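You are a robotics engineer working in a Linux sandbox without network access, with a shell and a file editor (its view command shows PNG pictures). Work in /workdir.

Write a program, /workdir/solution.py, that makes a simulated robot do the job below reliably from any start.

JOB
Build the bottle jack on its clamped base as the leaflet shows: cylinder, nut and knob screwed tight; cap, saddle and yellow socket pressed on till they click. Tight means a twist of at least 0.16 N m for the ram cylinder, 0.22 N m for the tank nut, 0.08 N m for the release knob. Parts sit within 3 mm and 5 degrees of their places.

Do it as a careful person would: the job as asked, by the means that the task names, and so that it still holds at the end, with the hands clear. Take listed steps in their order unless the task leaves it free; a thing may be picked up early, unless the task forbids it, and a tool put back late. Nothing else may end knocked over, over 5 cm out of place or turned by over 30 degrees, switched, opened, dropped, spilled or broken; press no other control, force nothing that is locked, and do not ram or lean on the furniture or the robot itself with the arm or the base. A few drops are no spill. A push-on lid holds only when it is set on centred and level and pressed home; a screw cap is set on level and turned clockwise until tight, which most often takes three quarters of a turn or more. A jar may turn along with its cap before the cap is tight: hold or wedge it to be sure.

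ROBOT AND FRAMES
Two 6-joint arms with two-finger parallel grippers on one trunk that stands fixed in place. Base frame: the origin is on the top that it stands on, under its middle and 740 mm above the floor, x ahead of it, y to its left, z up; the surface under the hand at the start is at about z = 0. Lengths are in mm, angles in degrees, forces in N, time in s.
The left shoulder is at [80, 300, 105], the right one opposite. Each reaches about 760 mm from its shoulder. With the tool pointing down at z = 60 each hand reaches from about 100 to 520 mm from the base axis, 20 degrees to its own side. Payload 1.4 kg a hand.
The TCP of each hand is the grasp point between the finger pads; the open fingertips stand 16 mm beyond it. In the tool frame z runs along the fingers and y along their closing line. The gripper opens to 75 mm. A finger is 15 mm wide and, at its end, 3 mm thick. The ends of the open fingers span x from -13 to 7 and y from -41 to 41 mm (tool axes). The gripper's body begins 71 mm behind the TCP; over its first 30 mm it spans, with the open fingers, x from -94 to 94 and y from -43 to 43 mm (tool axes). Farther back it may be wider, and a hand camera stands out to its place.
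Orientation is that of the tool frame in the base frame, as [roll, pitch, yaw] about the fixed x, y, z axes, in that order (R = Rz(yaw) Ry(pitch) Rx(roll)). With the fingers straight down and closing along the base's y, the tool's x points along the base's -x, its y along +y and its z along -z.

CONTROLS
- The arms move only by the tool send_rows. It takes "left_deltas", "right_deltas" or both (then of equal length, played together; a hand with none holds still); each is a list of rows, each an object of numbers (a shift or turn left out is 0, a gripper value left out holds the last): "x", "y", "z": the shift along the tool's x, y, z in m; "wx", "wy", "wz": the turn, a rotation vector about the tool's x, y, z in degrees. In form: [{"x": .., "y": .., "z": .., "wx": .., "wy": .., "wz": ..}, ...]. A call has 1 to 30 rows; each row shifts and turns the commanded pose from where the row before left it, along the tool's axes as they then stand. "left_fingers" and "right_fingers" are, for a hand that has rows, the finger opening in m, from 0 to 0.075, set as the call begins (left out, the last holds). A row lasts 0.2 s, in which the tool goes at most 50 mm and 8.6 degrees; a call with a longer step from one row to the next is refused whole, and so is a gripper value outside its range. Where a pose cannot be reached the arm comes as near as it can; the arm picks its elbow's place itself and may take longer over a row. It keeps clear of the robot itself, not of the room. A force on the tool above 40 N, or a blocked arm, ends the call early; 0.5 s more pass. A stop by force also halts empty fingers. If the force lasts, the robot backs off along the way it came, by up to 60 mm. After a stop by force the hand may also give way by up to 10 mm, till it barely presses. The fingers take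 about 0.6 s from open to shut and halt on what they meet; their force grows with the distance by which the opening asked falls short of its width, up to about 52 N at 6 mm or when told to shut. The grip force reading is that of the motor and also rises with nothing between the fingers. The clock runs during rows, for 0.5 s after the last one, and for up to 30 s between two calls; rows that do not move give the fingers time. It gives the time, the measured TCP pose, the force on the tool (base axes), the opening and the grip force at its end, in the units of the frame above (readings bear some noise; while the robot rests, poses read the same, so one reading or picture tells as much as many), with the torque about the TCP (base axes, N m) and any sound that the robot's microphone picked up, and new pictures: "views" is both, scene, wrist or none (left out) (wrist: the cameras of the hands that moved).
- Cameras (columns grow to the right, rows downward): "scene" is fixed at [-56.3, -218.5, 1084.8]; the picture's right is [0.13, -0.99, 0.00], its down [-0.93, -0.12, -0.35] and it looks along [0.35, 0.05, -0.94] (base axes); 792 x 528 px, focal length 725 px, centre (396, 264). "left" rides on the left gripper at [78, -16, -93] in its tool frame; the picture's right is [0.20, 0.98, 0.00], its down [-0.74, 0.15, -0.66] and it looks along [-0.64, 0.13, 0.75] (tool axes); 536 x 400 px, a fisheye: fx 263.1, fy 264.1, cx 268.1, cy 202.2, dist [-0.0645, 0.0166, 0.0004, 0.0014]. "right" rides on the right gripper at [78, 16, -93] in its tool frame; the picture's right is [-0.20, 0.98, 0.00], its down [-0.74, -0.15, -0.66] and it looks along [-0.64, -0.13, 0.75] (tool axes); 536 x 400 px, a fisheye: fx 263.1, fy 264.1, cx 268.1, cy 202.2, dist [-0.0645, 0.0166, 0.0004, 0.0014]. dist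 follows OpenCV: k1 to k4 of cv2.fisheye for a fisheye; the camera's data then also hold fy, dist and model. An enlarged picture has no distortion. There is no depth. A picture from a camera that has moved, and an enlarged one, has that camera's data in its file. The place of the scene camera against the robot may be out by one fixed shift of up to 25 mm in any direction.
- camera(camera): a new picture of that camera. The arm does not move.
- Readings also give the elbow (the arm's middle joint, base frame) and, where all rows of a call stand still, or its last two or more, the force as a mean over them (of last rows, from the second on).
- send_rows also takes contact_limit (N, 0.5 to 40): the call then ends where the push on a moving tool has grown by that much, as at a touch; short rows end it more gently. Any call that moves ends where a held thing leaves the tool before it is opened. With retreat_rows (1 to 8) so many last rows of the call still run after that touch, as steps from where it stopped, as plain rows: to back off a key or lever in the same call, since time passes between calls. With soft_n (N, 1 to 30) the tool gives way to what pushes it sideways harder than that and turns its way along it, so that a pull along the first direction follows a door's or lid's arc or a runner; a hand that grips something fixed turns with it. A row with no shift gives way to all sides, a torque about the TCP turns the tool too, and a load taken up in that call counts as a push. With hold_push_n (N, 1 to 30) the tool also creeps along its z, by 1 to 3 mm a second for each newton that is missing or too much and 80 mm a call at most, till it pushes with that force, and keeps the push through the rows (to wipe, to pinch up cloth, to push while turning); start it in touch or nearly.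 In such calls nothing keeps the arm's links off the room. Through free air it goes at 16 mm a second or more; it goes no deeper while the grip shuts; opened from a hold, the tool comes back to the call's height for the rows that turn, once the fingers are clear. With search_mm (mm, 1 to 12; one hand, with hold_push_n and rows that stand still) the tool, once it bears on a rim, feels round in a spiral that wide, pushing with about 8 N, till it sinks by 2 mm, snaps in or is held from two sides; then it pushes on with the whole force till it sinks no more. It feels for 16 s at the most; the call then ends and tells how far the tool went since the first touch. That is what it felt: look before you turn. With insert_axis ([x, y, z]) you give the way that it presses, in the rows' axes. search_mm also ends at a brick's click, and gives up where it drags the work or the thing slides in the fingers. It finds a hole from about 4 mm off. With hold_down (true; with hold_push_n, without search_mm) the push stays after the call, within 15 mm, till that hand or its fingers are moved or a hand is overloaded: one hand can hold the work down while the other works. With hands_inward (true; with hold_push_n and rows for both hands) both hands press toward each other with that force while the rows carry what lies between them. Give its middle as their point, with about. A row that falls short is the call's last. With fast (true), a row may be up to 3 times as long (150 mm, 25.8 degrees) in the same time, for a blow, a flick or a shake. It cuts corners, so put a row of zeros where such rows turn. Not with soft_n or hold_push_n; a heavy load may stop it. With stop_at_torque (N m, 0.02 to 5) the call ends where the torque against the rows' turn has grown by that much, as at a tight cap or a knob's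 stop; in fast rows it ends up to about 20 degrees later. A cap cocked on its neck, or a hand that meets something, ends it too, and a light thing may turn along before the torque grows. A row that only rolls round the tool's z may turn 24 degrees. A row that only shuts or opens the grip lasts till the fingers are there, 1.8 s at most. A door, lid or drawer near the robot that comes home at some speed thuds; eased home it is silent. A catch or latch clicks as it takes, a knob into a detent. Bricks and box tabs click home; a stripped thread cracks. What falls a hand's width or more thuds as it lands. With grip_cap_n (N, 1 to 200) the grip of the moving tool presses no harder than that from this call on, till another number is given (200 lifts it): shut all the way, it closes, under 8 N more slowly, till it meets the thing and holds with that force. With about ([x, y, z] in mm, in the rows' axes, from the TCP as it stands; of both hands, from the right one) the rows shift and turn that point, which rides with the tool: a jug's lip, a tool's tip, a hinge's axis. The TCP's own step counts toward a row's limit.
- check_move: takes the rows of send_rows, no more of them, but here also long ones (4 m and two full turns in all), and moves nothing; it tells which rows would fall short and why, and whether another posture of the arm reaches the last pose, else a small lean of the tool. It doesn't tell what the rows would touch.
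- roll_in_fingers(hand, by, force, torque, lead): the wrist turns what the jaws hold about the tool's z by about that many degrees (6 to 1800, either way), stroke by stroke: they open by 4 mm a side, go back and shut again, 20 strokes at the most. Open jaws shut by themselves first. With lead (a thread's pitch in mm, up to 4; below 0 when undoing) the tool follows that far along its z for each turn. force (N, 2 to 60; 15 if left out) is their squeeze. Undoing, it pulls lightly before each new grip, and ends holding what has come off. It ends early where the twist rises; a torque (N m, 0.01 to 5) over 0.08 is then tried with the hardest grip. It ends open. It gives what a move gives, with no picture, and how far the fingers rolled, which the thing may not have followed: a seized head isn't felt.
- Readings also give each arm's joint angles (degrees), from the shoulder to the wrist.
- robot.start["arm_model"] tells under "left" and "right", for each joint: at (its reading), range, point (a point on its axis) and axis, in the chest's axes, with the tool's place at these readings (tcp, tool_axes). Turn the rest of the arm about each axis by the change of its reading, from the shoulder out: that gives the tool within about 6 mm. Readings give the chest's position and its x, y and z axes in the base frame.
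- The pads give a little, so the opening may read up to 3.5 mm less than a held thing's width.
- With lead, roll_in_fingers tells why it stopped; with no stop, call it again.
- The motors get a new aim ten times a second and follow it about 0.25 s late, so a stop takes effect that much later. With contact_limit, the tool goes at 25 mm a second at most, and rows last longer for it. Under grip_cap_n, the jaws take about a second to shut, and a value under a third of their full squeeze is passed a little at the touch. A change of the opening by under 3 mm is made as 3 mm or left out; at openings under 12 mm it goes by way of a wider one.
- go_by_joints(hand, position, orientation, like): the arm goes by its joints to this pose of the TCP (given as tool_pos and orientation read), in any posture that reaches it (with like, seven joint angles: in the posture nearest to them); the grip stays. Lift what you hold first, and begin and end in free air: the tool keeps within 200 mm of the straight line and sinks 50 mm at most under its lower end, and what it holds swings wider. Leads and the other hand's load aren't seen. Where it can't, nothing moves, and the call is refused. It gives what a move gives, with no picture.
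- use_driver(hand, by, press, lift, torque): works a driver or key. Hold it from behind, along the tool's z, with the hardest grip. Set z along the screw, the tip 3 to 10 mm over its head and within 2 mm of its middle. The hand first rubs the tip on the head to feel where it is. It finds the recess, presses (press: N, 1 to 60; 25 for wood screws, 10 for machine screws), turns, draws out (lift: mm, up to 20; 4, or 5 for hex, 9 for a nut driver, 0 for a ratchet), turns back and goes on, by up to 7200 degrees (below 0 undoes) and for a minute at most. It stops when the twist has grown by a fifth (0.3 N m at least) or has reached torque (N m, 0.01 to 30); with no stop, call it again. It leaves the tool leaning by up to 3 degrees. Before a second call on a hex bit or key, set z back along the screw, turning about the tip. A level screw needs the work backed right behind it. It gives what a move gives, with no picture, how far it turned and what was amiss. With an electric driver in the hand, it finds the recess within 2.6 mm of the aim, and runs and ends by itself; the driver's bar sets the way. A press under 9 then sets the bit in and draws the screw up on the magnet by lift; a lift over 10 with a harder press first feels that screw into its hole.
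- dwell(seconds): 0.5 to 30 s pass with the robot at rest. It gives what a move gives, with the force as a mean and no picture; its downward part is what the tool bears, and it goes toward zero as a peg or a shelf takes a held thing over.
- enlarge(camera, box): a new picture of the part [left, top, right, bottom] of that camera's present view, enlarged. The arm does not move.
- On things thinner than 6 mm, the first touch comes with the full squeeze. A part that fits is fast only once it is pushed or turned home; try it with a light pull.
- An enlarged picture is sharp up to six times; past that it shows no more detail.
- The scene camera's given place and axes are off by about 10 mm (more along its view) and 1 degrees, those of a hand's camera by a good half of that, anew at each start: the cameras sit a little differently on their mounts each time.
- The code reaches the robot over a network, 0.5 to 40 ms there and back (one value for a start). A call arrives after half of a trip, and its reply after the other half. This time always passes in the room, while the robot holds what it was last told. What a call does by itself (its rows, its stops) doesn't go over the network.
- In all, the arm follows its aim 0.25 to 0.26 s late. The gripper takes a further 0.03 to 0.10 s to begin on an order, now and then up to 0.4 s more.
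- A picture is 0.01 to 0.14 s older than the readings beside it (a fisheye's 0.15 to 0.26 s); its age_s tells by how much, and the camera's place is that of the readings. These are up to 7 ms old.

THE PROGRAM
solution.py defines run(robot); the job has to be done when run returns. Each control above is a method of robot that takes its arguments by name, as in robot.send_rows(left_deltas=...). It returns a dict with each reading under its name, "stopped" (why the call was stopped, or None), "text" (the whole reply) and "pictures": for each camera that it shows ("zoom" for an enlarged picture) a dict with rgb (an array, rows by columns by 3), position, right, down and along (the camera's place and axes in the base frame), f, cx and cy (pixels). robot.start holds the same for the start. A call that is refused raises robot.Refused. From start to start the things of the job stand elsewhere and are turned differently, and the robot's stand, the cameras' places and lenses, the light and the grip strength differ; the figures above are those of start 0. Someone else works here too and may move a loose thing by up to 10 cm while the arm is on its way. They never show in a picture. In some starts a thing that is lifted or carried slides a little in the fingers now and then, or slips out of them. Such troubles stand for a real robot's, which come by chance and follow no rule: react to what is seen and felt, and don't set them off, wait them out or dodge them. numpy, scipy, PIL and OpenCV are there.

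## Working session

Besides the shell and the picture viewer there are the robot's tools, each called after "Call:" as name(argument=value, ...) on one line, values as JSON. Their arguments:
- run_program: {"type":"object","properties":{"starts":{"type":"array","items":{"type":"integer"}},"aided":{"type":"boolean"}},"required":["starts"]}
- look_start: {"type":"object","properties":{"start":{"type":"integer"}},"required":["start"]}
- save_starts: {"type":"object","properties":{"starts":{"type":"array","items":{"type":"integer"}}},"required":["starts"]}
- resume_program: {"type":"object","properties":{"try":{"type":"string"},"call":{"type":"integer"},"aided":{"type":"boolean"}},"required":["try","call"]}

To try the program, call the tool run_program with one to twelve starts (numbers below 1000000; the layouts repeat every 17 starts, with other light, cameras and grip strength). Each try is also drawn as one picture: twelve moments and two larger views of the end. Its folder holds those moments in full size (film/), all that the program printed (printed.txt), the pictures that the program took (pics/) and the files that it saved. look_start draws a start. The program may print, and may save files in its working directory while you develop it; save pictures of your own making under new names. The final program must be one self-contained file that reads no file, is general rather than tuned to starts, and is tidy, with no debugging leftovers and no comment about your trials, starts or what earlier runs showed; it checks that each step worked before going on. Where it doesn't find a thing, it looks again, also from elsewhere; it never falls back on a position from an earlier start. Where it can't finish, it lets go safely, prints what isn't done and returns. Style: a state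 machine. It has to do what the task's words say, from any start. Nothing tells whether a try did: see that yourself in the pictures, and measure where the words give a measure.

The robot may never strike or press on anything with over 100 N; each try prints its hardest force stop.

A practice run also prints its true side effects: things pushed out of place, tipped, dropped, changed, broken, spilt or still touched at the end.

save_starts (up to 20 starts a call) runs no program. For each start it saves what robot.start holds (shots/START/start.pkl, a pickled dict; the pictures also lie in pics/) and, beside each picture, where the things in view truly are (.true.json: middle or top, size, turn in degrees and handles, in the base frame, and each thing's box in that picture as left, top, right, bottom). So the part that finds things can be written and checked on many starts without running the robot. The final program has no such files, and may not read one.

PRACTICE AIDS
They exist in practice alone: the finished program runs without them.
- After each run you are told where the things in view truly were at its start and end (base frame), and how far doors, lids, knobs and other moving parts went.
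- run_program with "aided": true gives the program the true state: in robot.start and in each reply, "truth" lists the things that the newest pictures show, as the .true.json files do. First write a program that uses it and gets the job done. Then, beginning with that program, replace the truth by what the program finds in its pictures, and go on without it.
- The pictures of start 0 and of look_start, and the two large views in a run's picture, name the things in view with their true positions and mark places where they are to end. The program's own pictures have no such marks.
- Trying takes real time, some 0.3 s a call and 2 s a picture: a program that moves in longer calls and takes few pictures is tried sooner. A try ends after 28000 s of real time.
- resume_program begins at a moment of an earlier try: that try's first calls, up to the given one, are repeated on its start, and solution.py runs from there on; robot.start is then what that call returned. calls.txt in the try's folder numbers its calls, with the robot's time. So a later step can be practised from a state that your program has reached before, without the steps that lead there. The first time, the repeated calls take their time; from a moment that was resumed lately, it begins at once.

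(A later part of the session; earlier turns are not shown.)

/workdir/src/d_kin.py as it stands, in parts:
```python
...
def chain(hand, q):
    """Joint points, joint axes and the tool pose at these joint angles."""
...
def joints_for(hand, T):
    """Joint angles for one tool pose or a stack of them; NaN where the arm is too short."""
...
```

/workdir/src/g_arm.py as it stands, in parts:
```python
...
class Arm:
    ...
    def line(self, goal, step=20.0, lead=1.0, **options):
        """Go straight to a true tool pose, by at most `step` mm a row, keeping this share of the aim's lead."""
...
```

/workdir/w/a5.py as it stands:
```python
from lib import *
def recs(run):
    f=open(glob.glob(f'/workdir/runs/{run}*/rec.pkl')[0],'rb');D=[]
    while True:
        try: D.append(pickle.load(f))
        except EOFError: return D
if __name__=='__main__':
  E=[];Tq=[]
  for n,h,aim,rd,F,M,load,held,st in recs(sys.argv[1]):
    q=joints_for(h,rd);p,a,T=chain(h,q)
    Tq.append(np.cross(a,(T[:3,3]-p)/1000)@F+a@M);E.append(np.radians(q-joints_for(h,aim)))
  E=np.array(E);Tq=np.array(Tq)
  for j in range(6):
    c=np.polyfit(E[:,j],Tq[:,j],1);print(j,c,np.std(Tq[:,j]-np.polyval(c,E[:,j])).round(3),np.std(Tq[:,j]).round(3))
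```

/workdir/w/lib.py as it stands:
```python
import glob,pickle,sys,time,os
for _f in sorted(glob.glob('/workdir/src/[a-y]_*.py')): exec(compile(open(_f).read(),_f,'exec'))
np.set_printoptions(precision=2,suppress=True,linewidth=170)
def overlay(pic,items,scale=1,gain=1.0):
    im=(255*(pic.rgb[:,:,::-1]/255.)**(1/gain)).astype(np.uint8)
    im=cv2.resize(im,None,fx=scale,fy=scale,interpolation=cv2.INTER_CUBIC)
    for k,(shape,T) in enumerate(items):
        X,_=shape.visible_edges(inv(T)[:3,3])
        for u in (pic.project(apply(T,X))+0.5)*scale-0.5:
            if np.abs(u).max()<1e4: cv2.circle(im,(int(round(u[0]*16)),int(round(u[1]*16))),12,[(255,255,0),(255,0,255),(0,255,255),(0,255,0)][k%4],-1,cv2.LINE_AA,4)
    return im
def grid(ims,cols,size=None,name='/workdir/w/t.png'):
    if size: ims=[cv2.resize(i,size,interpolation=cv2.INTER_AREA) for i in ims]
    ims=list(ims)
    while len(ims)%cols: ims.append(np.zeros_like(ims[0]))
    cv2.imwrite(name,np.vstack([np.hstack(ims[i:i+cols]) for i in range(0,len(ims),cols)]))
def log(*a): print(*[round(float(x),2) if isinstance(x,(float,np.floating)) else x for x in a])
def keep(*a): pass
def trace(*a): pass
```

View /workdir/start0/pics/000_scene.png

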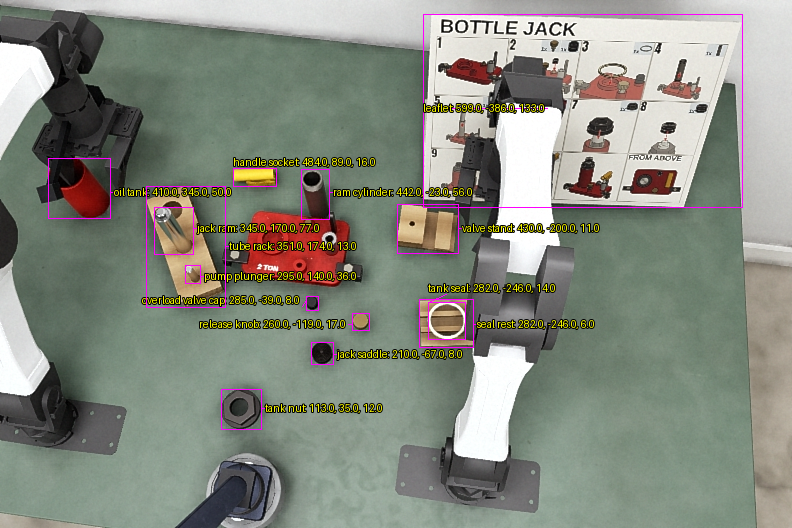

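View /workdir/w/leaf.png

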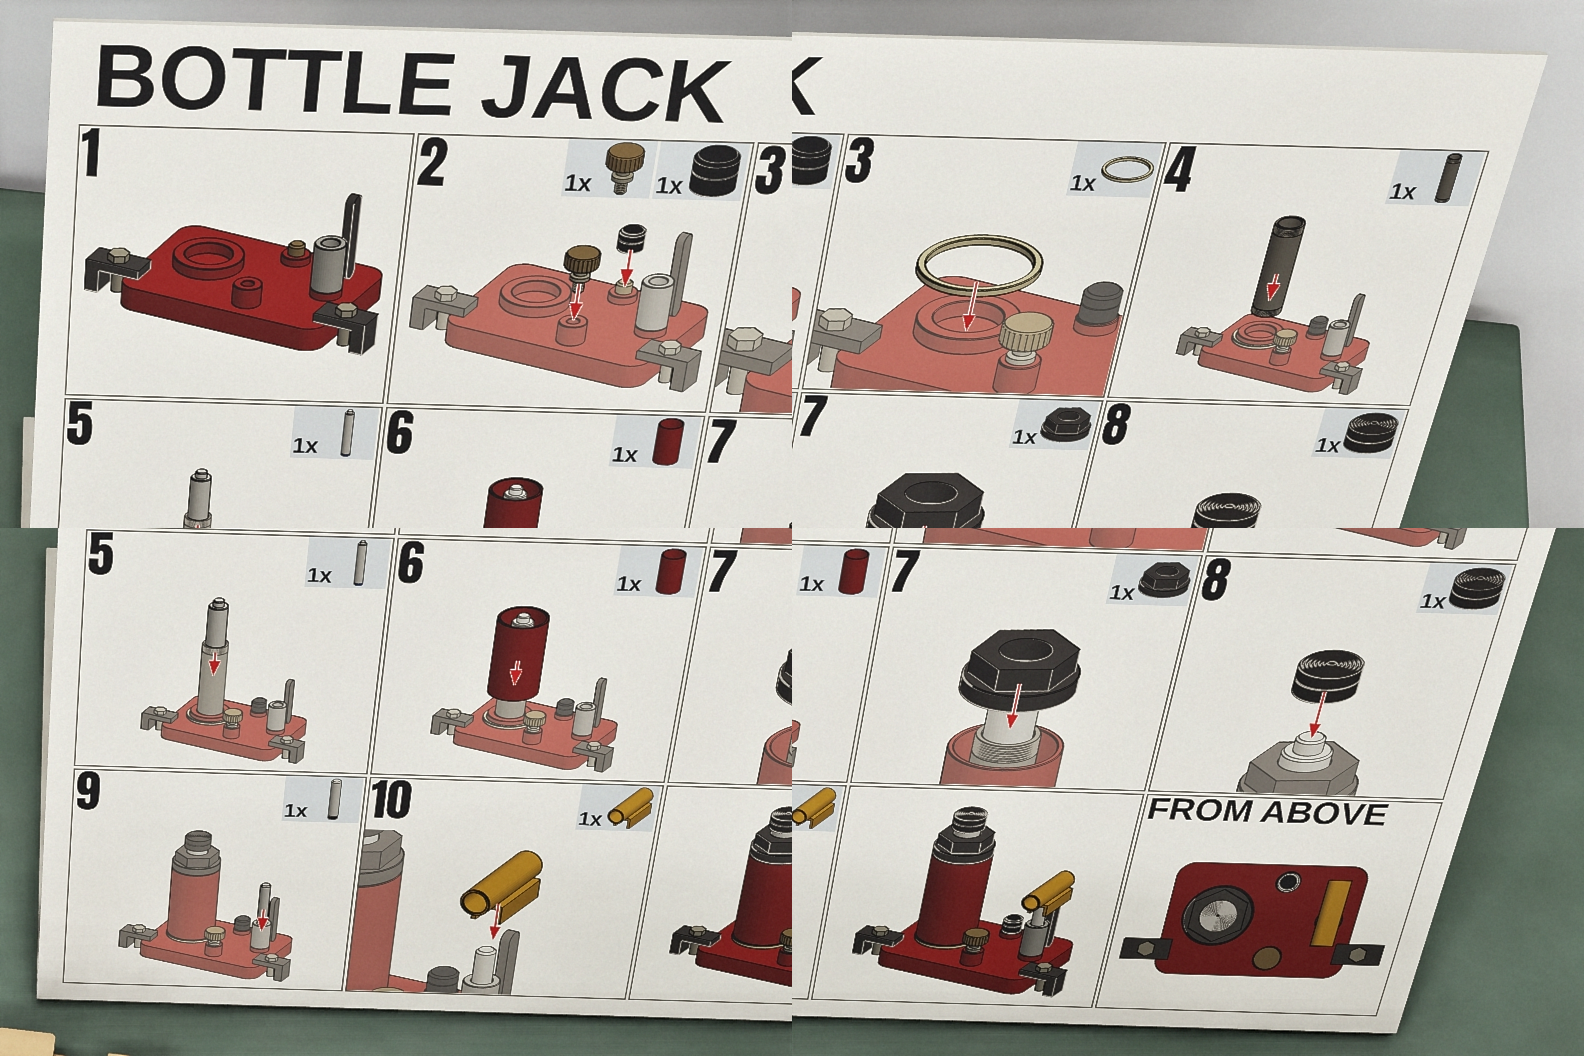

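```bash
cd /workdir && ls runs runs/011_start4 runs/012* && w/lg 012 | tail -60
```

```text
runs:
002_start1
003_start0
004_start0
005_start0
006_start16
006_start4
006_start6
006_start8
007_start0
007_start17
007_start4
008_start0
008_start16
008_start4
009_start0
010_start0
011_start0
011_start4
012_start4

runs/011_start4:
calls.txt
film
film.png
log.txt
ov
pics
printed.txt
solution.py
state_cap.pkl
state_cap_set.pkl
state_cylinder.pkl
state_cylinder_set.pkl
state_cylinder_tight.pkl
state_knob.pkl
state_knob_set.pkl
state_knob_tight.pkl
state_nut.pkl
state_ram.pkl
state_ram_set.pkl
state_seal.pkl
state_seal_set.pkl
state_tank.pkl
state_tank_set.pkl

runs/012_start4:
calls.txt
film
film.png
log.txt
pics
printed.txt
rec.pkl
solution.py
229 > r 7 441.6 [47.8 -40.8 22.6] tilt [2.3 -0.7] F [1.9 2.1 2.1] L [0. -5.2 -4.8] Tz 0.01 w 22.6 48.2
229 want [-0.28 -1.11 -1.06] [0.03 -0.24 -0.] got [-0.05, 0.28, 0.01] ['left_mean force', 'right_mean force']
230 > r 6 443.4 [47.7 -41.3 22.] tilt [2.3 -0.5] F [0.2 -0.2 5.8] L [-6.3 -11.9 -19.6] Tz -0.04 w 22.6 47.9
230 want [0 0 -5] [0 0 0] got [-0.06, 0.14, -0.04] ['left_mean force', 'right_mean force']
231 > r 7 445.3 [47.9 -42.1 20.5] tilt [2.3 -0.3] F [-1.2 -1.5 9.4] L [-14.2 -23.5 -37.4] Tz -0.04 w 22.6 48.7
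231 want [0 0 -10] [0 0 0] got [0.02, -0.03, -0.04] ['left_mean force', 'right_mean force']
232 > r 9 447.6 [50.7 -44.3 17.5] tilt [1.9 0.2] F [1. 1.2 20.] L [-29.1 -48. -68.9] Tz 0.01 w 22.6 47.5
232 want [0 0 -20] [0 0 0] got [-0.12, 0.18, 0.01] ['left_mean force', 'right_mean force']
233 > r 13 450.8 [47. -41.2 22.5] tilt [3.1 -0.5] F [-2.2 -2.9 -0.] L [-2.7 -2.8 -5.2] Tz 0.0 w 22.6 48.3
233 want [0 0 0] [0 0 0] got [0.12, -0.06, 0.0] ['left_mean force', 'right_mean force']
234 TRUTH knob 234 [334.0, 86.0, 39.0] -35.0 0 [23.0, 56.0] {}
234 heading -179.01
235 > r 5 452.4 [47.7 -40.2 22.9] tilt [3.1 -0.5] F [0.8 1.5 0.4] L [-0.4 -0. -0.5] Tz 0.05 w 22.6 48.1
235 want [0 0 0] [0. 0. -0.1] got [-0.06, 0.0, 0.05] ['left_mean force', 'right_mean force']
236 TRUTH knob 236 [334.0, 86.0, 39.0] -35.0 0 [23.0, 56.0] {}
236 heading -179.21
237 > r 5 453.9 [48.1 -39.4 22.9] tilt [3. -0.4] F [-0.7 0.3 0.6] L [0.5 -1. -0.1] Tz 0.0 w 22.6 48.5
237 want [0 0 0] [0. 0. -0.2] got [-0.04, -0.08, 0.0] ['left_mean force', 'right_mean force']
238 TRUTH knob 238 [334.0, 86.0, 39.0] -35.0 0 [23.0, 56.0] {}
238 heading -179.67
239 > r 5 455.5 [48.2 -39.2 22.9] tilt [3.2 -0.5] F [1.2 3.2 1.2] L [1.8 -1.9 -0.2] Tz 0.0 w 22.6 48.0
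239 want [0 0 0] [0. 0. -0.3] got [-0.1, -0.05, 0.0] ['left_mean force', 'right_mean force']
240 TRUTH knob 240 [334.0, 86.0, 39.0] -36.0 0 [23.0, 56.0] {}
240 heading 179.53
241 > r 5 457.1 [48.4 -38.9 22.9] tilt [3.4 -0.6] F [1. 3.2 1.4] L [2.7 -2.8 -0.3] Tz 0.01 w 22.6 48.0
241 want [0 0 0] [0. 0. -0.4] got [-0.11, -0.1, 0.01] ['left_mean force', 'right_mean force']
242 TRUTH knob 242 [334.0, 86.0, 39.0] -37.0 0 [23.0, 56.0] {}
242 heading 178.14
243 > r 5 458.6 [48.5 -38.8 22.9] tilt [3.5 -0.5] F [0.8 3. 0.8] L [3.3 -3.4 -0.4] Tz 0.03 w 22.6 48.3
243 want [0 0 0] [0. 0. -0.5] got [-0.11, -0.06, 0.03] ['left_mean force', 'right_mean force']
244 TRUTH knob 244 [334.0, 86.0, 39.0] -39.0 0 [23.0, 56.0] {}
244 heading 176.26
245 > r 5 460.2 [48.7 -38.7 22.8] tilt [3.4 -0.2] F [-1.6 1.2 0.1] L [3.9 -4. -0.3] Tz 0.05 w 22.6 47.4
245 want [0 0 0] [0. 0. -0.6] got [-0.05, -0.35, 0.05] ['left_mean force', 'right_mean force']
246 TRUTH knob 246 [334.0, 86.0, 39.0] -41.0 0 [23.0, 56.0] {}
246 heading 174.38
247 > r 6 462.0 [49.5 -38. 22.8] tilt [3.2 -0.1] F [-1.4 2.2 0.7] L [5.4 -5.3 -0.5] Tz 0.08 w 22.6 48.3
247 want [0 0 0] [0. 0. -0.8] got [-0.11, -0.35, 0.08] ['left_mean force', 'right_mean force']
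248 TRUTH knob 248 [334.0, 86.0, 39.0] -44.0 0 [23.0, 56.0] {}
248 heading 171.55
249 > r 6 463.8 [49.9 -37.3 22.7] tilt [3.3 -0.1] F [-1.7 1.9 0.8] L [6.8 -6.6 -0.6] Tz 0.1 w 22.6 48.5
249 want [0 0 0] [0 0 -1] got [-0.13, -0.31, 0.1] ['left_mean force', 'right_mean force']
250 TRUTH knob 250 [334.0, 86.0, 39.0] -48.0 0 [23.0, 56.0] {}
250 heading 167.51
251 > r 6 465.5 [50.3 -37.2 22.6] tilt [3. 0.1] F [-2.1 2.7 0.6] L [8.3 -7.6 -0.6] Tz 0.06 w 22.6 49.0
251 want [0 0 0] [0. 0. -1.2] got [-0.17, -0.3, 0.06] ['left_mean force', 'right_mean force']
252 TRUTH knob 252 [334.0, 86.0, 39.0] -53.0 0 [23.0, 56.0] {}
252 heading 162.55
253 > r 7 467.5 [50.7 -37. 22.4] tilt [2.9 0.5] F [-4.7 0. -0.1] L [10.8 -9.1 -0.4] Tz 0.08 w 22.8 48.4
253 want [0 0 0] [0. 0. -1.5] got [-0.19, -0.49, 0.08] ['left_mean force', 'right_mean force']
254 TRUTH knob 254 [334.0, 86.0, 39.0] -59.0 0 [22.0, 56.0] {}
254 heading 156.17
255 > r 8 469.7 [51. -36.9 22.1] tilt [3.2 0.8] F [-3.4 4. 1.1] L [15. -11.5 -0.3] Tz 0.06 w 22.9 49.6
255 want [0 0 0] [0 0 -2] got [-0.38, -0.42, 0.06] ['left_mean force', 'right_mean force']
256 TRUTH knob 256 [334.0, 86.0, 39.0] -69.0 0 [22.0, 56.0] {}
256 heading 146.85
257 > r 9 472.1 [51.1 -36.7 22.] tilt [4. 1.1] F [-3.9 4.8 1.1] L [19.8 -13.3 -0.] Tz 0.08 w 22.9 49.6
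257 want [0 0 0] [0. 0. -2.5] got [-0.49, -0.46, 0.08] ['left_mean force', 'right_mean force']
258 TRUTH knob 258 [334.0, 86.0, 39.0] -81.0 0 [22.0, 55.0] {}
258 heading 134.7
```

```bash
cd /workdir && (cd w; python3 a5.py 012); w/lg 011_start4 | grep -E "SNAPSHOT|PLAN|BUILT"; w/lg 011_start4 45 100
```

```text
0 [83.35 -0.01] 0.198 1.028
1 [75.   -0.08] 0.348 1.702
2 [65.53 -0.84] 0.897 1.373
3 [10.36 -0.12] 0.464 0.67
4 [10.1  -0.01] 0.048 0.264
5 [ 7.61 -0.03] 0.047 0.097
42 SNAPSHOT knob 42
44 PLAN knob right -1.63 20.0 36.87 120
86 SNAPSHOT knob_set 86
214 SNAPSHOT knob_tight 214
220 BUILT knob [-2.01 0.62 -0.83 -0.13 0.51 -75.94]
220 SNAPSHOT cap 220
223 PLAN cap left -3.18 0.0 18.5 0
265 SNAPSHOT cap_set 265
277 BUILT cap [0.12 0.02 0.27 -0.29 -0.13 150.43]
277 SNAPSHOT seal 277
280 PLAN seal left -4.27 10.0 15.09 0
315 SNAPSHOT seal_set 315
322 BUILT seal [0.74 0.22 0.59 0.27 -0.19 45.48]
322 SNAPSHOT cylinder 322
324 PLAN cylinder left -0.74 20.0 85.0 120
353 SNAPSHOT cylinder_set 353
356 SNAPSHOT cylinder_tight 356
362 BUILT cylinder [0.09 1.08 3.01 -0.29 0.39 113.98]
362 SNAPSHOT ram 362
364 PLAN ram left -2.51 30.0 134.09 0
412 SNAPSHOT ram_set 412
419 BUILT ram [0.51 2.2 -0.32 1.1 0.01 -29.6]
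419 SNAPSHOT tank 419
421 PLAN tank right -1.09 50.0 80.0 0
480 SNAPSHOT tank_set 480
487 BUILT tank [-0.27 0.57 0.43 0.1 0.29 -0.09]
487 SNAPSHOT nut 487
490 PLAN nut left -2.22 30.0 26.09 120
45 > r 3 cap=200 fingers=0.04 86.0 [358.8 48.1 186.3] tilt [-35.5 19.4] F [1. -0.8 1.1] L [-0.4 2.1 -1.3] Tz -0.02 w 39.8 0.0
46 > r 13 89.3 [251.5 131.1 65.2] tilt [-5.1 19.2] F [-0.8 -0.6 0.1] L [0.6 1.6 -1.9] Tz 0.01 w 39.8 0.1
47 sight right knob 0.59 1.0 [0.84 -0.45 -1.01 0.07 -0.1 0.2]
48 > r 5 90.9 [248.6 139.9 49.3] tilt [-4.9 19.3] F [-1.7 -1.2 0.1] L [-1.3 1. -4.] Tz 0.01 w 39.8 0.0
49 sight right knob 0.61 1.0 [-0. -0.48 0.06 0.01 -0.06 -0.02]
50 > r 4 92.3 [248.1 141.2 35.3] tilt [-4.9 19.3] F [0.3 -0.2 0.7] L [-0.7 0.5 -3.3] Tz 0.02 w 39.8 0.0
51 > r 3 93.5 [248.1 141.2 35.2] tilt [-4.9 19.3] F [-0.4 -0.3 0.4] L [0.7 0.1 -4.3] Tz -0.01 w 39.8 0.1
52 > r 3 94.6 [248.1 141.6 32.9] tilt [-4.8 19.1] F [-4.4 -1.9 -0.6] L [1.4 0.3 -2.9] Tz -0.03 w 39.8 0.0
53 > r 3 95.8 [247.3 143.7 33.3] tilt [-4.8 19.3] F [-4.9 -2.1 -0.6] L [0.3 -1. -2.1] Tz 0.02 w 39.8 0.0
54 > r 3 96.9 [247.3 143.6 33.4] tilt [-4.9 19.2] F [2. 1.3 0.5] L [-0.9 -1.6 -1.3] Tz -0.02 w 39.8 0.0
55 > r 3 98.0 [249. 141.8 30.9] tilt [-4.4 18.9] F [1.4 0.5 -0.2] L [-0.3 -0.9 2.] Tz 0.0 w 39.8 0.0
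56 > r 3 99.2 [248.4 142.7 33.] tilt [-4.9 19.3] F [3.8 2. 0.7] L [-0.4 -1. 3.2] Tz -0.02 w 39.8 0.1
57 > r 3 cap=20 fingers=0.0 101.1 [248.6 141.7 34.8] tilt [-4.9 19.2] F [0. 0.1 -0.2] L [0.7 -0.9 1.4] Tz 0.02 w 22.9 18.7
58 sight right knob 0.62 0.76 [-0.31 -0.62 0.57 -0.4 0.98 -0.16]
59 > r 6 102.9 [248.5 145.3 16.4] tilt [-0.6 0.9] F [-3.3 -1.3 -2.] L [1.2 -0.8 3.9] Tz 0.02 w 22.9 18.7
60 held knob 0.58 0.76 [-0.33 0.08 -0.3 0.06 0.23 0.01]
61 > r 17 107.0 [51.5 -38.8 49.5] tilt [-1.2 0.] F [-0.8 -2. -1.7] L [0.6 0.8 -1.4] Tz -0.03 w 22.9 18.8
62 held knob 0.61 0.76 [-0.1 -0.04 0.09 0.01 -0.01 0.01]
63 jack right 0.74 0.85 [-0.67 -0.37 -0.52 -0.11 -0.01 0.15]
64 > r 4 108.7 [51. -39.9 37.4] tilt [-1. 0.1] F [2.4 3.3 0.] L [0.8 0.5 3.3] Tz -0.01 w 22.9 18.9
65 > r 3 109.8 [47.9 -41.1 38.1] tilt [0.4 0.1] F [2.8 3.6 0.6] L [0.7 -0.9 4.2] Tz -0.01 w 22.9 19.4
66 held knob 0.59 0.76 [0.1 0.1 -0.12 -0.01 -0.04 -0.01]
67 jack right 0.71 0.84 [1.23 0.57 0.42 -0.11 0.13 0.05]
68 > r 3 111.1 [50.1 -40.9 36.1] tilt [0.3 0.1] F [1. 1.8 -0.8] L [1. -0.3 4.6] Tz -0.01 w 22.9 19.0
69 > r 3 112.3 [50.1 -40.8 36.3] tilt [0.3 0.1] F [0.4 0.6 -0.8] L [1.1 0.3 4.5] Tz -0.05 w 22.9 18.6
70 > r 3 113.4 [49.2 -40.2 37.7] tilt [0.5 -0.] F [-1.5 -1.1 -1.2] L [0.6 0.1 3.] Tz -0.03 w 22.9 18.9
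71 > r 3 114.5 [49.3 -40.2 36.7] tilt [0.5 -0.] F [1.6 1.8 -0.1] L [0.4 -0.3 2.7] Tz -0.01 w 22.9 18.8
72 > r 3 115.7 [50.3 -41. 35.5] tilt [0.4 0.1] F [1.8 3.4 -0.3] L [0.7 0.3 4.] Tz 0.01 w 22.9 18.6
73 > r 3 116.8 [50.1 -40.8 35.9] tilt [0.4 0.1] F [-1.7 -1.9 -1.7] L [1.1 0.8 3.5] Tz -0.03 w 22.9 18.5
74 > r 3 118.0 [49.1 -40. 37.6] tilt [0.6 -0.1] F [-2.1 -2.2 -1.7] L [0.6 0.4 1.8] Tz -0.01 w 22.9 19.3
75 > r 3 119.1 [48.8 -39.7 37.3] tilt [0.7 -0.2] F [2.2 2.6 0.2] L [-0.2 -0.4 0.8] Tz 0.03 w 22.9 18.6
76 > r 3 120.2 [50.7 -40.8 33.3] tilt [0.4 -0.] F [1.8 3.2 0.3] L [-0.3 0.6 3.5] Tz 0.0 w 22.9 18.7
77 > r 3 121.3 [50.6 -40.8 33.2] tilt [0.4 -0.] F [0. 0. 0.4] L [-0.1 1.6 2.4] Tz 0.01 w 22.9 18.9
78 > r 3 122.5 [49.3 -40.2 33.5] tilt [0.8 -0.2] F [-0.5 -1.1 -0.4] L [-0.6 1.8 0.8] Tz -0.01 w 22.9 19.0
79 > r 3 123.6 [48.6 -39.9 32.6] tilt [0.2 0.3] F [-2.1 -2.8 -1.] L [-1.1 0.7 0.3] Tz 0.0 w 22.9 19.1
80 > r 3 124.8 [48.5 -40.3 30.7] tilt [0.1 0.3] F [2.5 2.6 0.8] L [-1.5 -0.4 0.9] Tz -0.02 w 22.9 18.6
80 entered [-1. 0.41 8.5] [49.46 -40.73 22.24]
81 > r 3 125.9 [47.7 -40.3 28.7] tilt [0.3 0.3] F [0.5 0.6 0.1] L [-1.3 -0.9 0.1] Tz 0.02 w 22.9 18.6
82 > r 3 127.0 [47.7 -40.3 28.6] tilt [0.3 0.3] F [-0. 0.3 1.] L [-1.1 -0.7 -2.] Tz 0.02 w 22.9 18.8
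83 > r 3 128.2 [47.7 -40.2 28.5] tilt [0.3 0.3] F [0.1 -0.5 1.4] L [-1. -0.5 -4.] Tz 0.02 w 22.9 18.8
84 > r 3 129.3 [47.8 -39.9 28.3] tilt [0.3 0.2] F [0.5 0.9 3.5] L [-1.1 -0.2 -5.9] Tz -0.02 w 22.9 18.6
85 > r 3 130.4 [47.5 -40.1 28.2] tilt [0.6 0.1] F [2.5 2.1 4.8] L [-0.6 -0.3 -7.8] Tz -0.02 w 22.9 18.4
86 held knob 0.59 0.67 [0.03 0.01 -0.01 -0.03 -0.08 0.]
86 stalled [-2.02 0.64 5.93]
86 SNAPSHOT knob_set 86
87 TRUTH knob 87 [334.0, 86.0, 46.0] -166.0 0 [30.0, 63.0] {}
88 > r 23 torque=0.12 138.1 [51.4 -39.5 27.9] tilt [-0.1 0.2] F [-0.7 -2.4 0.3] L [-1.2 1.7 -2.9] Tz 0.01 w 22.9 19.0
89 TRUTH knob 89 [334.0, 86.0, 46.0] 75.0 0 [29.0, 62.0] {}
90 > r 3 139.3 [51.7 -39.6 27.9] tilt [-0.2 0.3] F [-3.9 -7.6 -2.5] L [-0.7 0.7 0.] Tz -0.01 w 22.9 19.4
91 > r 3 cap=200 fingers=0.034 140.6 [49.9 -38.6 29.1] tilt [-0.1 0.3] F [-1.8 -3.7 -1.4] L [-1.6 -1. -1.2] Tz -0.02 w 33.9 0.1
92 > r 18 144.8 [47.2 -41.2 29.3] tilt [0.2 -0.4] F [-3.1 -3.6 -1.] L [-0. -1.7 -1.] Tz -0.02 w 33.9 0.1
93 > r 3 145.9 [49.2 -41. 27.1] tilt [-0.1 -0.2] F [2.2 3. 0.9] L [0.4 -2.1 0.3] Tz -0.03 w 33.9 0.1
94 > r 3 cap=20 fingers=0.0 147.6 [49.1 -40.7 27.1] tilt [0.1 -0.1] F [1.3 1.9 0.7] L [0. -2.1 0.3] Tz 0.0 w 22.9 17.1
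95 > r 23 torque=0.12 155.6 [51.2 -40.5 26.4] tilt [0.1 0.5] F [-2. -3.9 -0.] L [0.9 0.7 -1.9] Tz 0.02 w 22.9 17.7
96 TRUTH knob 96 [334.0, 86.0, 45.0] -46.0 0 [29.0, 62.0] {}
97 > r 3 156.8 [51.2 -40.5 26.5] tilt [0.1 0.6] F [-3.3 -5.5 0.2] L [-0.2 0.1 -0.1] Tz 0.04 w 22.9 17.9
98 > r 3 cap=200 fingers=0.034 157.9 [50.5 -40. 27.6] tilt [0.1 0.5] F [-1.1 -2.2 -0.8] L [-0.6 -0.6 -1.2] Tz 0.02 w 33.9 0.2
99 > r 18 162.0 [48.4 -42. 29.6] tilt [0.2 -0.2] F [-2.2 -2. -0.7] L [0.1 -0.1 -1.8] Tz 0.0 w 33.9 0.1
100 > r 3 163.2 [49. -40.6 28.2] tilt [0.1 -0.1] F [-2.2 -2.2 0.1] L [0.1 -0.5 -2.] Tz 0.03 w 33.9 0.0
```

```bash
cd /workdir && cat w/exp3.py w/a3.py; ls runs/009_start0; cd w; python3 - <<'E'
from a5 import *
for n,h,aim,rd,F,M,load,held,st in recs('012'):
    q=joints_for(h,rd);p,a,T=chain(h,q)
    tq=np.cross(a,(T[:3,3]-p)/1000)@F+a@M
    print(n,q-joints_for(h,aim),np.degrees(tq/np.array([80,80,80,10,10,10]))-(q-joints_for(h,aim)))
E
```

```text
def run(robot):
    robot=Spy(robot);c=Cell(robot);rng=np.random.default_rng(0);a=c.arms['right']
    cmd=[a.reading()];data=[]
    def go(goals,rest=1,**k):
        rows=rows_along([cmd[0]]+list(goals))+[{}]*rest
        if len(goals): cmd[0]=goals[-1]
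        r=c.call('send_rows',right_deltas=rows,**k);data.append((cmd[0],a.reading(),r['right_joint angles'],r['right_ft_force'],r['right_wrist_torque'],r.get('right_mean force'),rest));return r
    def to(G,**k):
        w=twist_between(cmd[0],G);n=int(max(norm(w[:3])/30,norm(w[3:])/6))+1;S=cmd[0]
        return go([twisted(S,w*(i+1)/n) for i in range(n)],**k)
    H=pose((380,-330,110),rot(EZ*15)@rot(EY*-25)@np.diag([-1.,1,-1]))
    to(H,right_fingers=0.0)
    for i in range(4): go([],rest=2)
    for i in range(50): to(twisted(H,rng.normal(0,1,6)*(3,3,3,1,1,1)))
    for ax in range(3):
        for i in list(range(8))+list(range(8,-1,-1)): to(shifted(H,np.eye(3)[ax]*i*.7))
    pickle.dump(data,open('out.pkl','wb'))
    def show(n,r): log(n,r['t'],r['right_tool_pos'],r['right_orientation'],'F',r['right_ft_force'],r.get('right_mean force'),r['right_wrist_torque'],r['stopped'],'|',[l for l in r['text'].split('\n') if not l.startswith(('left','right','chest','t:'))],[k for k in r if not k.startswith(('left','right','chest'))])
    H=shifted(H,(0,0,-60));show('above',to(H))
    def down(d,n,rest=0,**k):
        v=a.reading()[:3,:3].T@(0,0,-d/1000);return c.call('send_rows',right_deltas=[dict(x=v[0],y=v[1],z=v[2])]*n+[{}]*rest,**k)
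    show('contact',down(2,30,contact_limit=6))
    show('still',down(0,3))
    for i in range(6): show('push',down(1.5,1,2))
    for i in range(10): show('back',down(-1.5,1,2))
    ax=[float(v) for v in a.reading()[:3,:3].T@(0,0,-1)]
    for k in (dict(hold_push_n=5,insert_axis=ax),dict(hold_push_n=15,insert_axis=ax),dict(hold_push_n=10,insert_axis=ax,search_mm=3)):
        try:
            show(str(k),down(0,10,**k));show('still',down(0,3));show('up',down(-2,3,2))
        except Setback as e: log(e)
    down(-10,5)
from lib import *
D=pickle.load(open('../runs/009_start0/out.pkl','rb'))
qc=np.array([joints_for('right',d[0]) for d in D]);q=np.array([joints_for('right',d[1]) for d in D])
for d in D[:5]: print(twist_between(d[0],d[1]))
e=q-qc
print('mean',e[5:55].mean(0),'sd',e[5:55].std(0))
# play model fit
for j in range(6):
    best=None
    for b in np.arange(0,1,.01):
        for s in np.linspace(e[5:55,j].mean()-.2,e[5:55,j].mean()+.2,21):
            pred=np.clip(q[4:54,j],qc[5:55,j]+s-b,qc[5:55,j]+s+b);r=np.sqrt(np.mean((pred-q[5:55,j])**2))
            if best is None or r<best[0]: best=r,b,s
    print(j,np.round(best,3))
for i in range(55,len(D)): print(D[i][0][:3,3]-(380,-330,110),D[i][1][:3,3]-(380,-330,110),e[i])
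calls.txt
film
film.png
log.txt
out.pkl
pics
printed.txt
solution.py
215 [ 0.07 -0.02  0.08 -0.09 -0.04  0.11] [-0.01  0.07  0.19  2.26  0.15 -0.6 ]
216 [-0.   -0.79 -0.24  0.97 -0.23  0.14] [-0.08 -0.4  -0.62 -2.36  0.31 -0.16]
217 [-0.54 -0.87  0.03 -0.29 -1.7   0.29] [-0.2  -0.32 -1.25 -3.94 -0.18  0.49]
218 [-0.45 -1.76 -0.31 -3.28 -1.08  0.56] [-0.09 -0.19 -1.74 -4.35 -0.02  0.09]
219 [-0.48 -1.47 -0.49 -4.35 -1.53  1.06] [ 0.06  0.18 -0.95 -1.42  0.47 -0.58]
220 [ -0.96  -1.78  -1.46 -12.31  -2.15   1.94] [-0.07  0.21 -1.26 -2.65  0.01 -0.35]
221 [ 1.46 -1.37 -0.12  0.05  3.73 -1.15] [-0.32 -0.07 -1.32 -4.43  0.4   0.28]
222 [ 0.48 -1.09 -0.81 -5.57  2.59  0.18] [-0.03  0.13 -0.52 -0.61 -0.29 -0.07]
223 [ 0.4  -1.15 -0.94 -4.08  1.41 -0.01] [-0.    0.32  0.23  2.49  0.54 -0.64]
224 [-0.01 -0.84 -0.03  1.6   0.35  0.05] [ 0.01 -0.14 -0.54 -1.7  -0.27 -0.2 ]
225 [ 0.97 -0.32 -0.03 -0.77  3.8  -0.76] [ 0.02 -0.28 -0.86 -3.1  -0.45  0.34]
226 [ 0.12 -1.94 -0.86 -2.14  0.93 -0.08] [-0.1   0.24 -0.36  0.55 -0.05 -0.32]
227 [ 0.01 -2.25 -1.36 -0.18 -0.69  0.26] [-0.27  0.42  0.74  3.46  0.09 -0.61]
228 [-0.88 -0.97 -0.02 -0.01 -2.54  0.34] [-0.26  0.76  0.57  4.99 -0.63 -0.32]
229 [-0.06 -0.5   0.07 -1.06  1.15 -0.29] [-0.05 -0.12 -0.92 -2.31 -0.24  0.13]
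230 [ 0.04 -1.55 -1.12 -1.65  0.56  0.03] [-0.17 -0.25 -0.06  0.5  -0.06 -0.48]
231 [-0.05 -3.25 -1.91 -3.55  1.    0.05] [ 0.07  0.22  0.17  2.81 -0.21 -0.42]
232 [-0.04 -6.5  -3.87 -6.47  1.9   0.35] [ 0.02  0.11 -0.67 -0.79  0.22 -0.41]
233 [-0.15 -0.49 -0.09 -0.74  0.26  0.05] [ 0.23  0.51  0.68  4.93  0.09 -0.48]
235 [-0.07 -0.02 -0.06  0.07  0.2   0.46] [ 0.17 -0.14 -0.31 -2.2  -0.07  0.01]
237 [ 0.03  0.03 -0.05 -0.02  0.38  0.66] [ 0.22 -0.25 -0.08 -0.1  -0.08 -0.62]
239 [ 0.2  -0.3   0.54 -0.59  0.47  0.74] [ 0.08 -0.15 -1.37 -3.95 -0.11 -0.3 ]
241 [ 0.32 -0.31  0.57 -0.7   0.52  0.65] [ 0.01 -0.22 -1.47 -3.98 -0.22 -0.08]
243 [ 0.36 -0.29  0.51 -0.68  0.7   0.65] [ 0.01 -0.02 -1.2  -3.18 -0.18 -0.16]
245 [ 0.43  0.06 -0.07 -0.09  0.94  1.16] [ 0.29 -0.21 -0.07 -0.94 -0.51 -0.42]
247 [ 0.68 -0.13  0.22 -0.42  0.96  1.33] [ 0.21 -0.2  -0.63 -1.79 -0.18 -0.42]
249 [ 0.86 -0.38  0.69 -0.98  1.05  1.1 ] [ 0.05  0.04 -1.04 -0.5  -0.1  -0.24]
251 [ 1.02 -0.    0.   -0.3   1.25  1.19] [ 0.13 -0.24 -0.34 -1.45  0.26 -0.73]
253 [ 1.27 -0.08  0.19 -0.44  1.58  1.37] [ 0.1   0.1   0.25  3.35 -0.31 -0.67]
255 [ 1.71 -0.33  0.61 -0.77  1.89  1.09] [ 0.05 -0.03 -1.06 -0.96  0.23 -0.65]
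257 [ 2.05 -0.32  0.55 -0.38  2.58  0.91] [ 0.04  0.   -1.02 -1.54 -0.02 -0.39]
```

```bash
cd /workdir/w; python3 a3.py | head -32; python3 - <<'E'
from lib import *
import matplotlib; matplotlib.use('Agg')
import matplotlib.pyplot as plt
D=pickle.load(open('../runs/009_start0/out.pkl','rb'))
qc=np.array([joints_for('right',d[0]) for d in D]);q=np.array([joints_for('right',d[1]) for d in D])
f,ax=plt.subplots(2,3,figsize=(13,7))
for j,a in enumerate(ax.flat):
    a.plot(qc[5:55,j]-q[4:54,j],qc[5:55,j]-q[5:55,j],'.');a.plot(qc[55:,j]-q[54:-1,j],qc[55:,j]-q[55:,j],'r.');a.grid()
plt.tight_layout();plt.savefig('t.png',dpi=80)
E
```

```text
[ 1.   -0.4   0.1  -0.37  0.32 -0.13]
[ 1.   -0.3   0.   -0.39  0.41 -0.13]
[ 0.9  -0.4   0.   -0.39  0.41 -0.13]
[ 0.9  -0.4   0.   -0.39  0.41 -0.13]
[ 0.9  -0.4   0.   -0.39  0.41 -0.13]
mean [-0.05  0.03  0.09 -0.09  0.04 -0.02] sd [0.16 0.27 0.29 0.25 0.22 0.22]
0 [ 0.12  0.1  -0.05]
1 [0.14 0.24 0.03]
2 [0.17 0.26 0.11]
3 [ 0.19  0.18 -0.09]
4 [0.15 0.17 0.04]
5 [ 0.16  0.17 -0.  ]
[0. 0. 0.] [ 0.2  0.6 -0.4] [ 0.07 -0.12  0.26 -0.32  0.08 -0.  ]
[0.7 0.  0. ] [ 0.2  0.6 -0.3] [ 0.05 -0.28  0.38 -0.29  0.09  0.02]
[1.4 0.  0. ] [ 0.3  0.5 -1.4] [ 0.02 -0.19  0.5  -0.28  0.09 -0.01]
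[2.1 0.  0. ] [ 2.   0.2 -0.4] [-0.04 -0.07  0.18 -0.16  0.14  0.03]
[2.8 0.  0. ] [ 2.3  0.  -0.6] [-0.09 -0.14  0.29 -0.2   0.16  0.07]
[3.5 0.  0. ] [ 2.3  0.2 -1. ] [-0.04 -0.21  0.43 -0.18  0.11  0.05]
[4.2 0.  0. ] [ 3.3  0.1 -1.5] [-0.11 -0.1   0.43 -0.24  0.23  0.11]
[4.9 0.  0. ] [ 3.3  0.1 -1.5] [-0.07 -0.28  0.62 -0.29  0.12  0.07]
[5.6 0.  0. ] [ 4.7 -0.1 -0.7] [-0.11 -0.22  0.4  -0.22  0.17  0.1 ]
[4.9 0.  0. ] [ 4.7 -0.4 -0.6] [-0.15 -0.06  0.22 -0.19  0.19  0.13]
[4.2 0.  0. ] [ 4.6 -0.2 -0.6] [-0.1   0.06  0.1  -0.2   0.17  0.09]
[3.5 0.  0. ] [ 4.6 -0.2 -0.7] [-0.08  0.21 -0.03 -0.23  0.16  0.07]
[2.8 0.  0. ] [ 3.5  0.1 -1. ] [-0.02  0.2   0.03 -0.19  0.1   0.02]
[2.1 0.  0. ] [ 3.5  0.1 -1. ] [ 0.    0.35 -0.12 -0.2   0.09  0.  ]
[1.4 0.  0. ] [ 3.   0.  -0.2] [-0.03  0.3  -0.23 -0.12  0.14  0.02]
[0.7 0.  0. ] [ 2.2  0.2 -0.9] [ 0.02  0.37 -0.16 -0.18  0.08 -0.02]
[0. 0. 0.] [1.5 0.  0.2] [-0.04  0.27 -0.29 -0.03  0.14  0.02]
[0. 0. 0.] [1.5 0.  0.2] [-0.04  0.27 -0.29 -0.03  0.14  0.02]
[0.  0.7 0. ] [1.4 0.  0.2] [-0.17  0.28 -0.3  -0.01  0.2   0.15]
[0.  1.4 0. ] [ 0.6  1.2 -0.5] [-0.1   0.1   0.04 -0.18  0.17  0.08]Traceback (most recent call last):
  File "<stdin>", line 2, in <module>
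ModuleNotFoundError: No module named 'matplotlib'
```

```bash
cd /workdir/w; cat >> lib.py <<'E'
def plot(series,size=(420,300),title='',line=False):
    im=np.full((size[1],size[0],3),255,np.uint8);A=np.vstack([np.c_[x,y] for x,y in series]);lo,hi=A.min(0),A.max(0)+1e-9
    f=lambda P:((np.array(P,float)-lo)/(hi-lo)*(size[0]-20,-(size[1]-40))+(10,size[1]-15)).astype(int)
    o=f((0,0));cv2.line(im,(int(o[0]),0),(int(o[0]),size[1]),(200,)*3);cv2.line(im,(0,int(o[1])),(size[0],int(o[1])),(200,)*3)
    for k,(x,y) in enumerate(series):
        c=[(200,0,0),(0,0,220),(0,150,0),(150,0,150),(0,150,200),(0,0,0)][k%6];P=f(np.c_[x,y])
        for p in P: cv2.circle(im,tuple(map(int,p)),2,c,-1)
        if line: cv2.polylines(im,[P.astype(np.int32)],False,c)
    cv2.putText(im,f'{title} x {lo[0]:.3g}..{hi[0]:.4g} y {lo[1]:.3g}..{hi[1]:.3g}',(3,14),0,.45,(0,0,0));cv2.rectangle(im,(0,0),size,(0,0,0));return im
E
python3 - <<'E'
from lib import *
D=pickle.load(open('../runs/009_start0/out.pkl','rb'))
qc=np.array([joints_for('right',d[0]) for d in D]);q=np.array([joints_for('right',d[1]) for d in D])
grid([plot([(qc[5:55,j]-q[4:54,j],qc[5:55,j]-q[5:55,j]),(qc[55:,j]-q[54:-1,j],qc[55:,j]-q[55:,j])],title=f'J{j+1}') for j in range(6)],3)
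E
```

```text
(no output)
```

View /workdir/w/t.png

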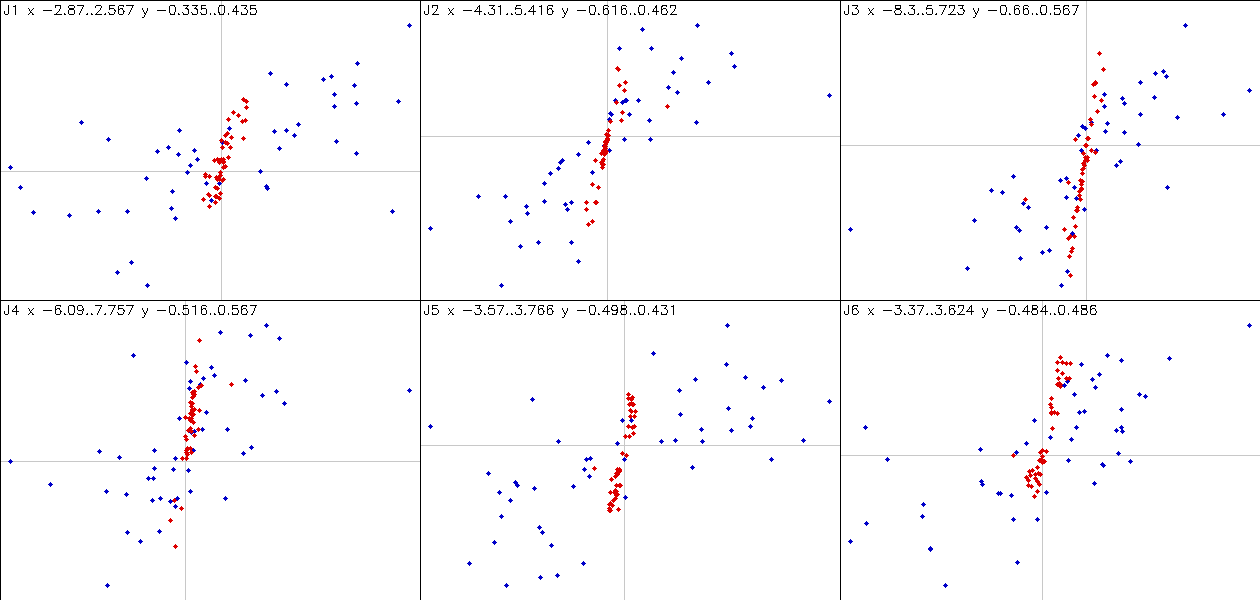

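```bash
cd /workdir && w/lg 011_start0 | grep -E "SNAPSHOT|PLAN|BUILT"; grep -n "joints allow" runs/011_start0/log.txt | head -3 | cut -c1-330; w/lg 011_start0 80 200 | grep -E "> . (18|23) " | cut -c1-200 | head -40; head -c 600 runs/011_start0/calls.txt
```

```text
42 SNAPSHOT knob 42
44 PLAN knob right -1.02 10.0 34.88 120
79 SNAPSHOT knob_set 79
144 SNAPSHOT knob_tight 144
150 BUILT knob [-0.37 0.79 4.06 -0.1 0.77 -139.64]
150 SNAPSHOT cap 150
152 PLAN cap right -3.12 0.0 18.5 0
184 SNAPSHOT cap_set 184
199 BUILT cap [-0.35 -0.22 -0.47 0.19 -0.03 90.45]
199 SNAPSHOT seal 199
201 PLAN seal right -3.92 0.0 15.3 0
81 > r 23 torque=0.12 134.6 [51. -40.6 28.5] tilt [-0.6 -0.4] F [0.3 -0.3 1.5] L [0.4 1.3 -3.] Tz 0.01 w 23.1 20.2
85 > r 18 141.2 [49.3 -39.8 26.5] tilt [-0.1 -0.1] F [3. 3.6 0.3] L [0.4 -1.1 2.5] Tz -0.02 w 34.0 0.0
88 > r 23 torque=0.12 149.7 [49.7 -40.4 28.6] tilt [-0.2 -0.6] F [0.2 0.3 2.2] L [0.4 0.1 -3.6] Tz 0.02 w 23.1 18.4
92 > r 18 156.3 [49.4 -39.4 25.3] tilt [-0.1 -0.2] F [1.2 1.5 0.2] L [0.4 -1.4 3.2] Tz 0.01 w 34.0 0.1
95 > r 23 torque=0.12 164.7 [49.4 -40.8 26.8] tilt [-0.1 -0.7] F [2.5 2. 3.] L [0.7 -0.1 -2.2] Tz 0.0 w 23.1 17.5
99 > r 18 171.4 [47.8 -40.9 24.6] tilt [-0.3 -0.2] F [-1.6 -2.2 -0.] L [1.2 -2.5 3.3] Tz -0.03 w 34.0 0.0
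103 > r 23 torque=0.12 183.9 [49.7 -40.9 28.3] tilt [-0.2 -0.7] F [0.6 -0.1 3.1] L [1.5 -0.4 -4.2] Tz 0.03 w 23.1 18.8
107 > r 18 190.6 [48.2 -41.8 23.6] tilt [-0.3 -0.] F [-1.7 -2.5 -1.2] L [2.1 -2.1 3.9] Tz -0.01 w 34.0 0.0
111 > r 23 torque=0.12 201.3 [50.1 -40.6 27.4] tilt [-0.3 -0.6] F [-0.4 -0.8 2.7] L [1.2 -0.1 -3.8] Tz 0.05 w 23.1 18.1
115 > r 18 208.0 [47.1 -41.3 21.2] tilt [-0.3 -0.] F [-0.7 -1. -0.5] L [1.6 -3.2 5.8] Tz 0.0 w 34.0 0.1
119 > r 23 torque=0.12 221.8 [49.2 -41.1 28.1] tilt [-0.2 -0.7] F [-0. -1.2 3.5] L [1.7 -0.9 -4.9] Tz 0.07 w 23.1 17.7
123 > r 18 228.4 [46.8 -41.7 19.5] tilt [-0.2 0.1] F [0.8 0.6 -0.2] L [2. -3.5 7.] Tz 0.01 w 34.0 0.0
127 > r 23 torque=0.12 238.6 [49.8 -40.5 27.9] tilt [-0.2 -1.1] F [1.2 -0.1 5.5] L [1.3 -0.3 -5.1] Tz 0.05 w 22.8 19.2
131 > r 18 245.2 [46.8 -42. 17.3] tilt [-0.1 -0.2] F [3.2 3.4 0.5] L [2.4 -3.5 8.8] Tz -0.02 w 33.7 0.1
135 > r 23 torque=0.12 257.0 [50.3 -40.5 27.8] tilt [-0.3 -1.2] F [1.8 0.7 5.8] L [1.4 0.1 -5.5] Tz 0.0 w 22.8 18.2
139 > r 18 263.4 [46.1 -41.9 17.1] tilt [-0.4 -0.1] F [1.1 0.6 -0.3] L [2.3 -4.2 8.5] Tz -0.07 w 34.0 0.1
143 > r 23 torque=0.12 268.9 [49.9 -39.1 28.5] tilt [0.1 -0.6] F [-0.6 -0.6 0.4] L [-3.2 3.9 -7.] Tz -0.05 w 23.1 17.7 stopped in row 3 (right hand): the torque grew by the amount asked; the commanded
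1 2.7 s send_rows
2 5.0 s send_rows
3 7.9 s send_rows
4 10.9 s send_rows
5 10.9 s camera
6 15.1 s send_rows
7 16.9 s send_rows
8 16.9 s enlarge
9 16.9 s enlarge
10 21.1 s send_rows
11 22.6 s send_rows
12 22.7 s enlarge
13 22.7 s enlarge
14 25.0 s send_rows
15 25.0 s enlarge
16 31.7 s send_rows
17 31.7 s enlarge
18 36.3 s send_rows
19 36.4 s enlarge
20 41.2 s send_rows
21 41.2 s enlarge
22 48.0 s send_rows
23 48.9 s send_rows
24 53.3 s send_rows
25 54.8 s send_rows
26 54.9 s enlarge
27 54.9 s enlarge
28 57.1 s send_rows
29 58.4 s send_rows
30 58.4 s enlarge
31 58.5 s enlarge
32 65.1 s send_rows
```

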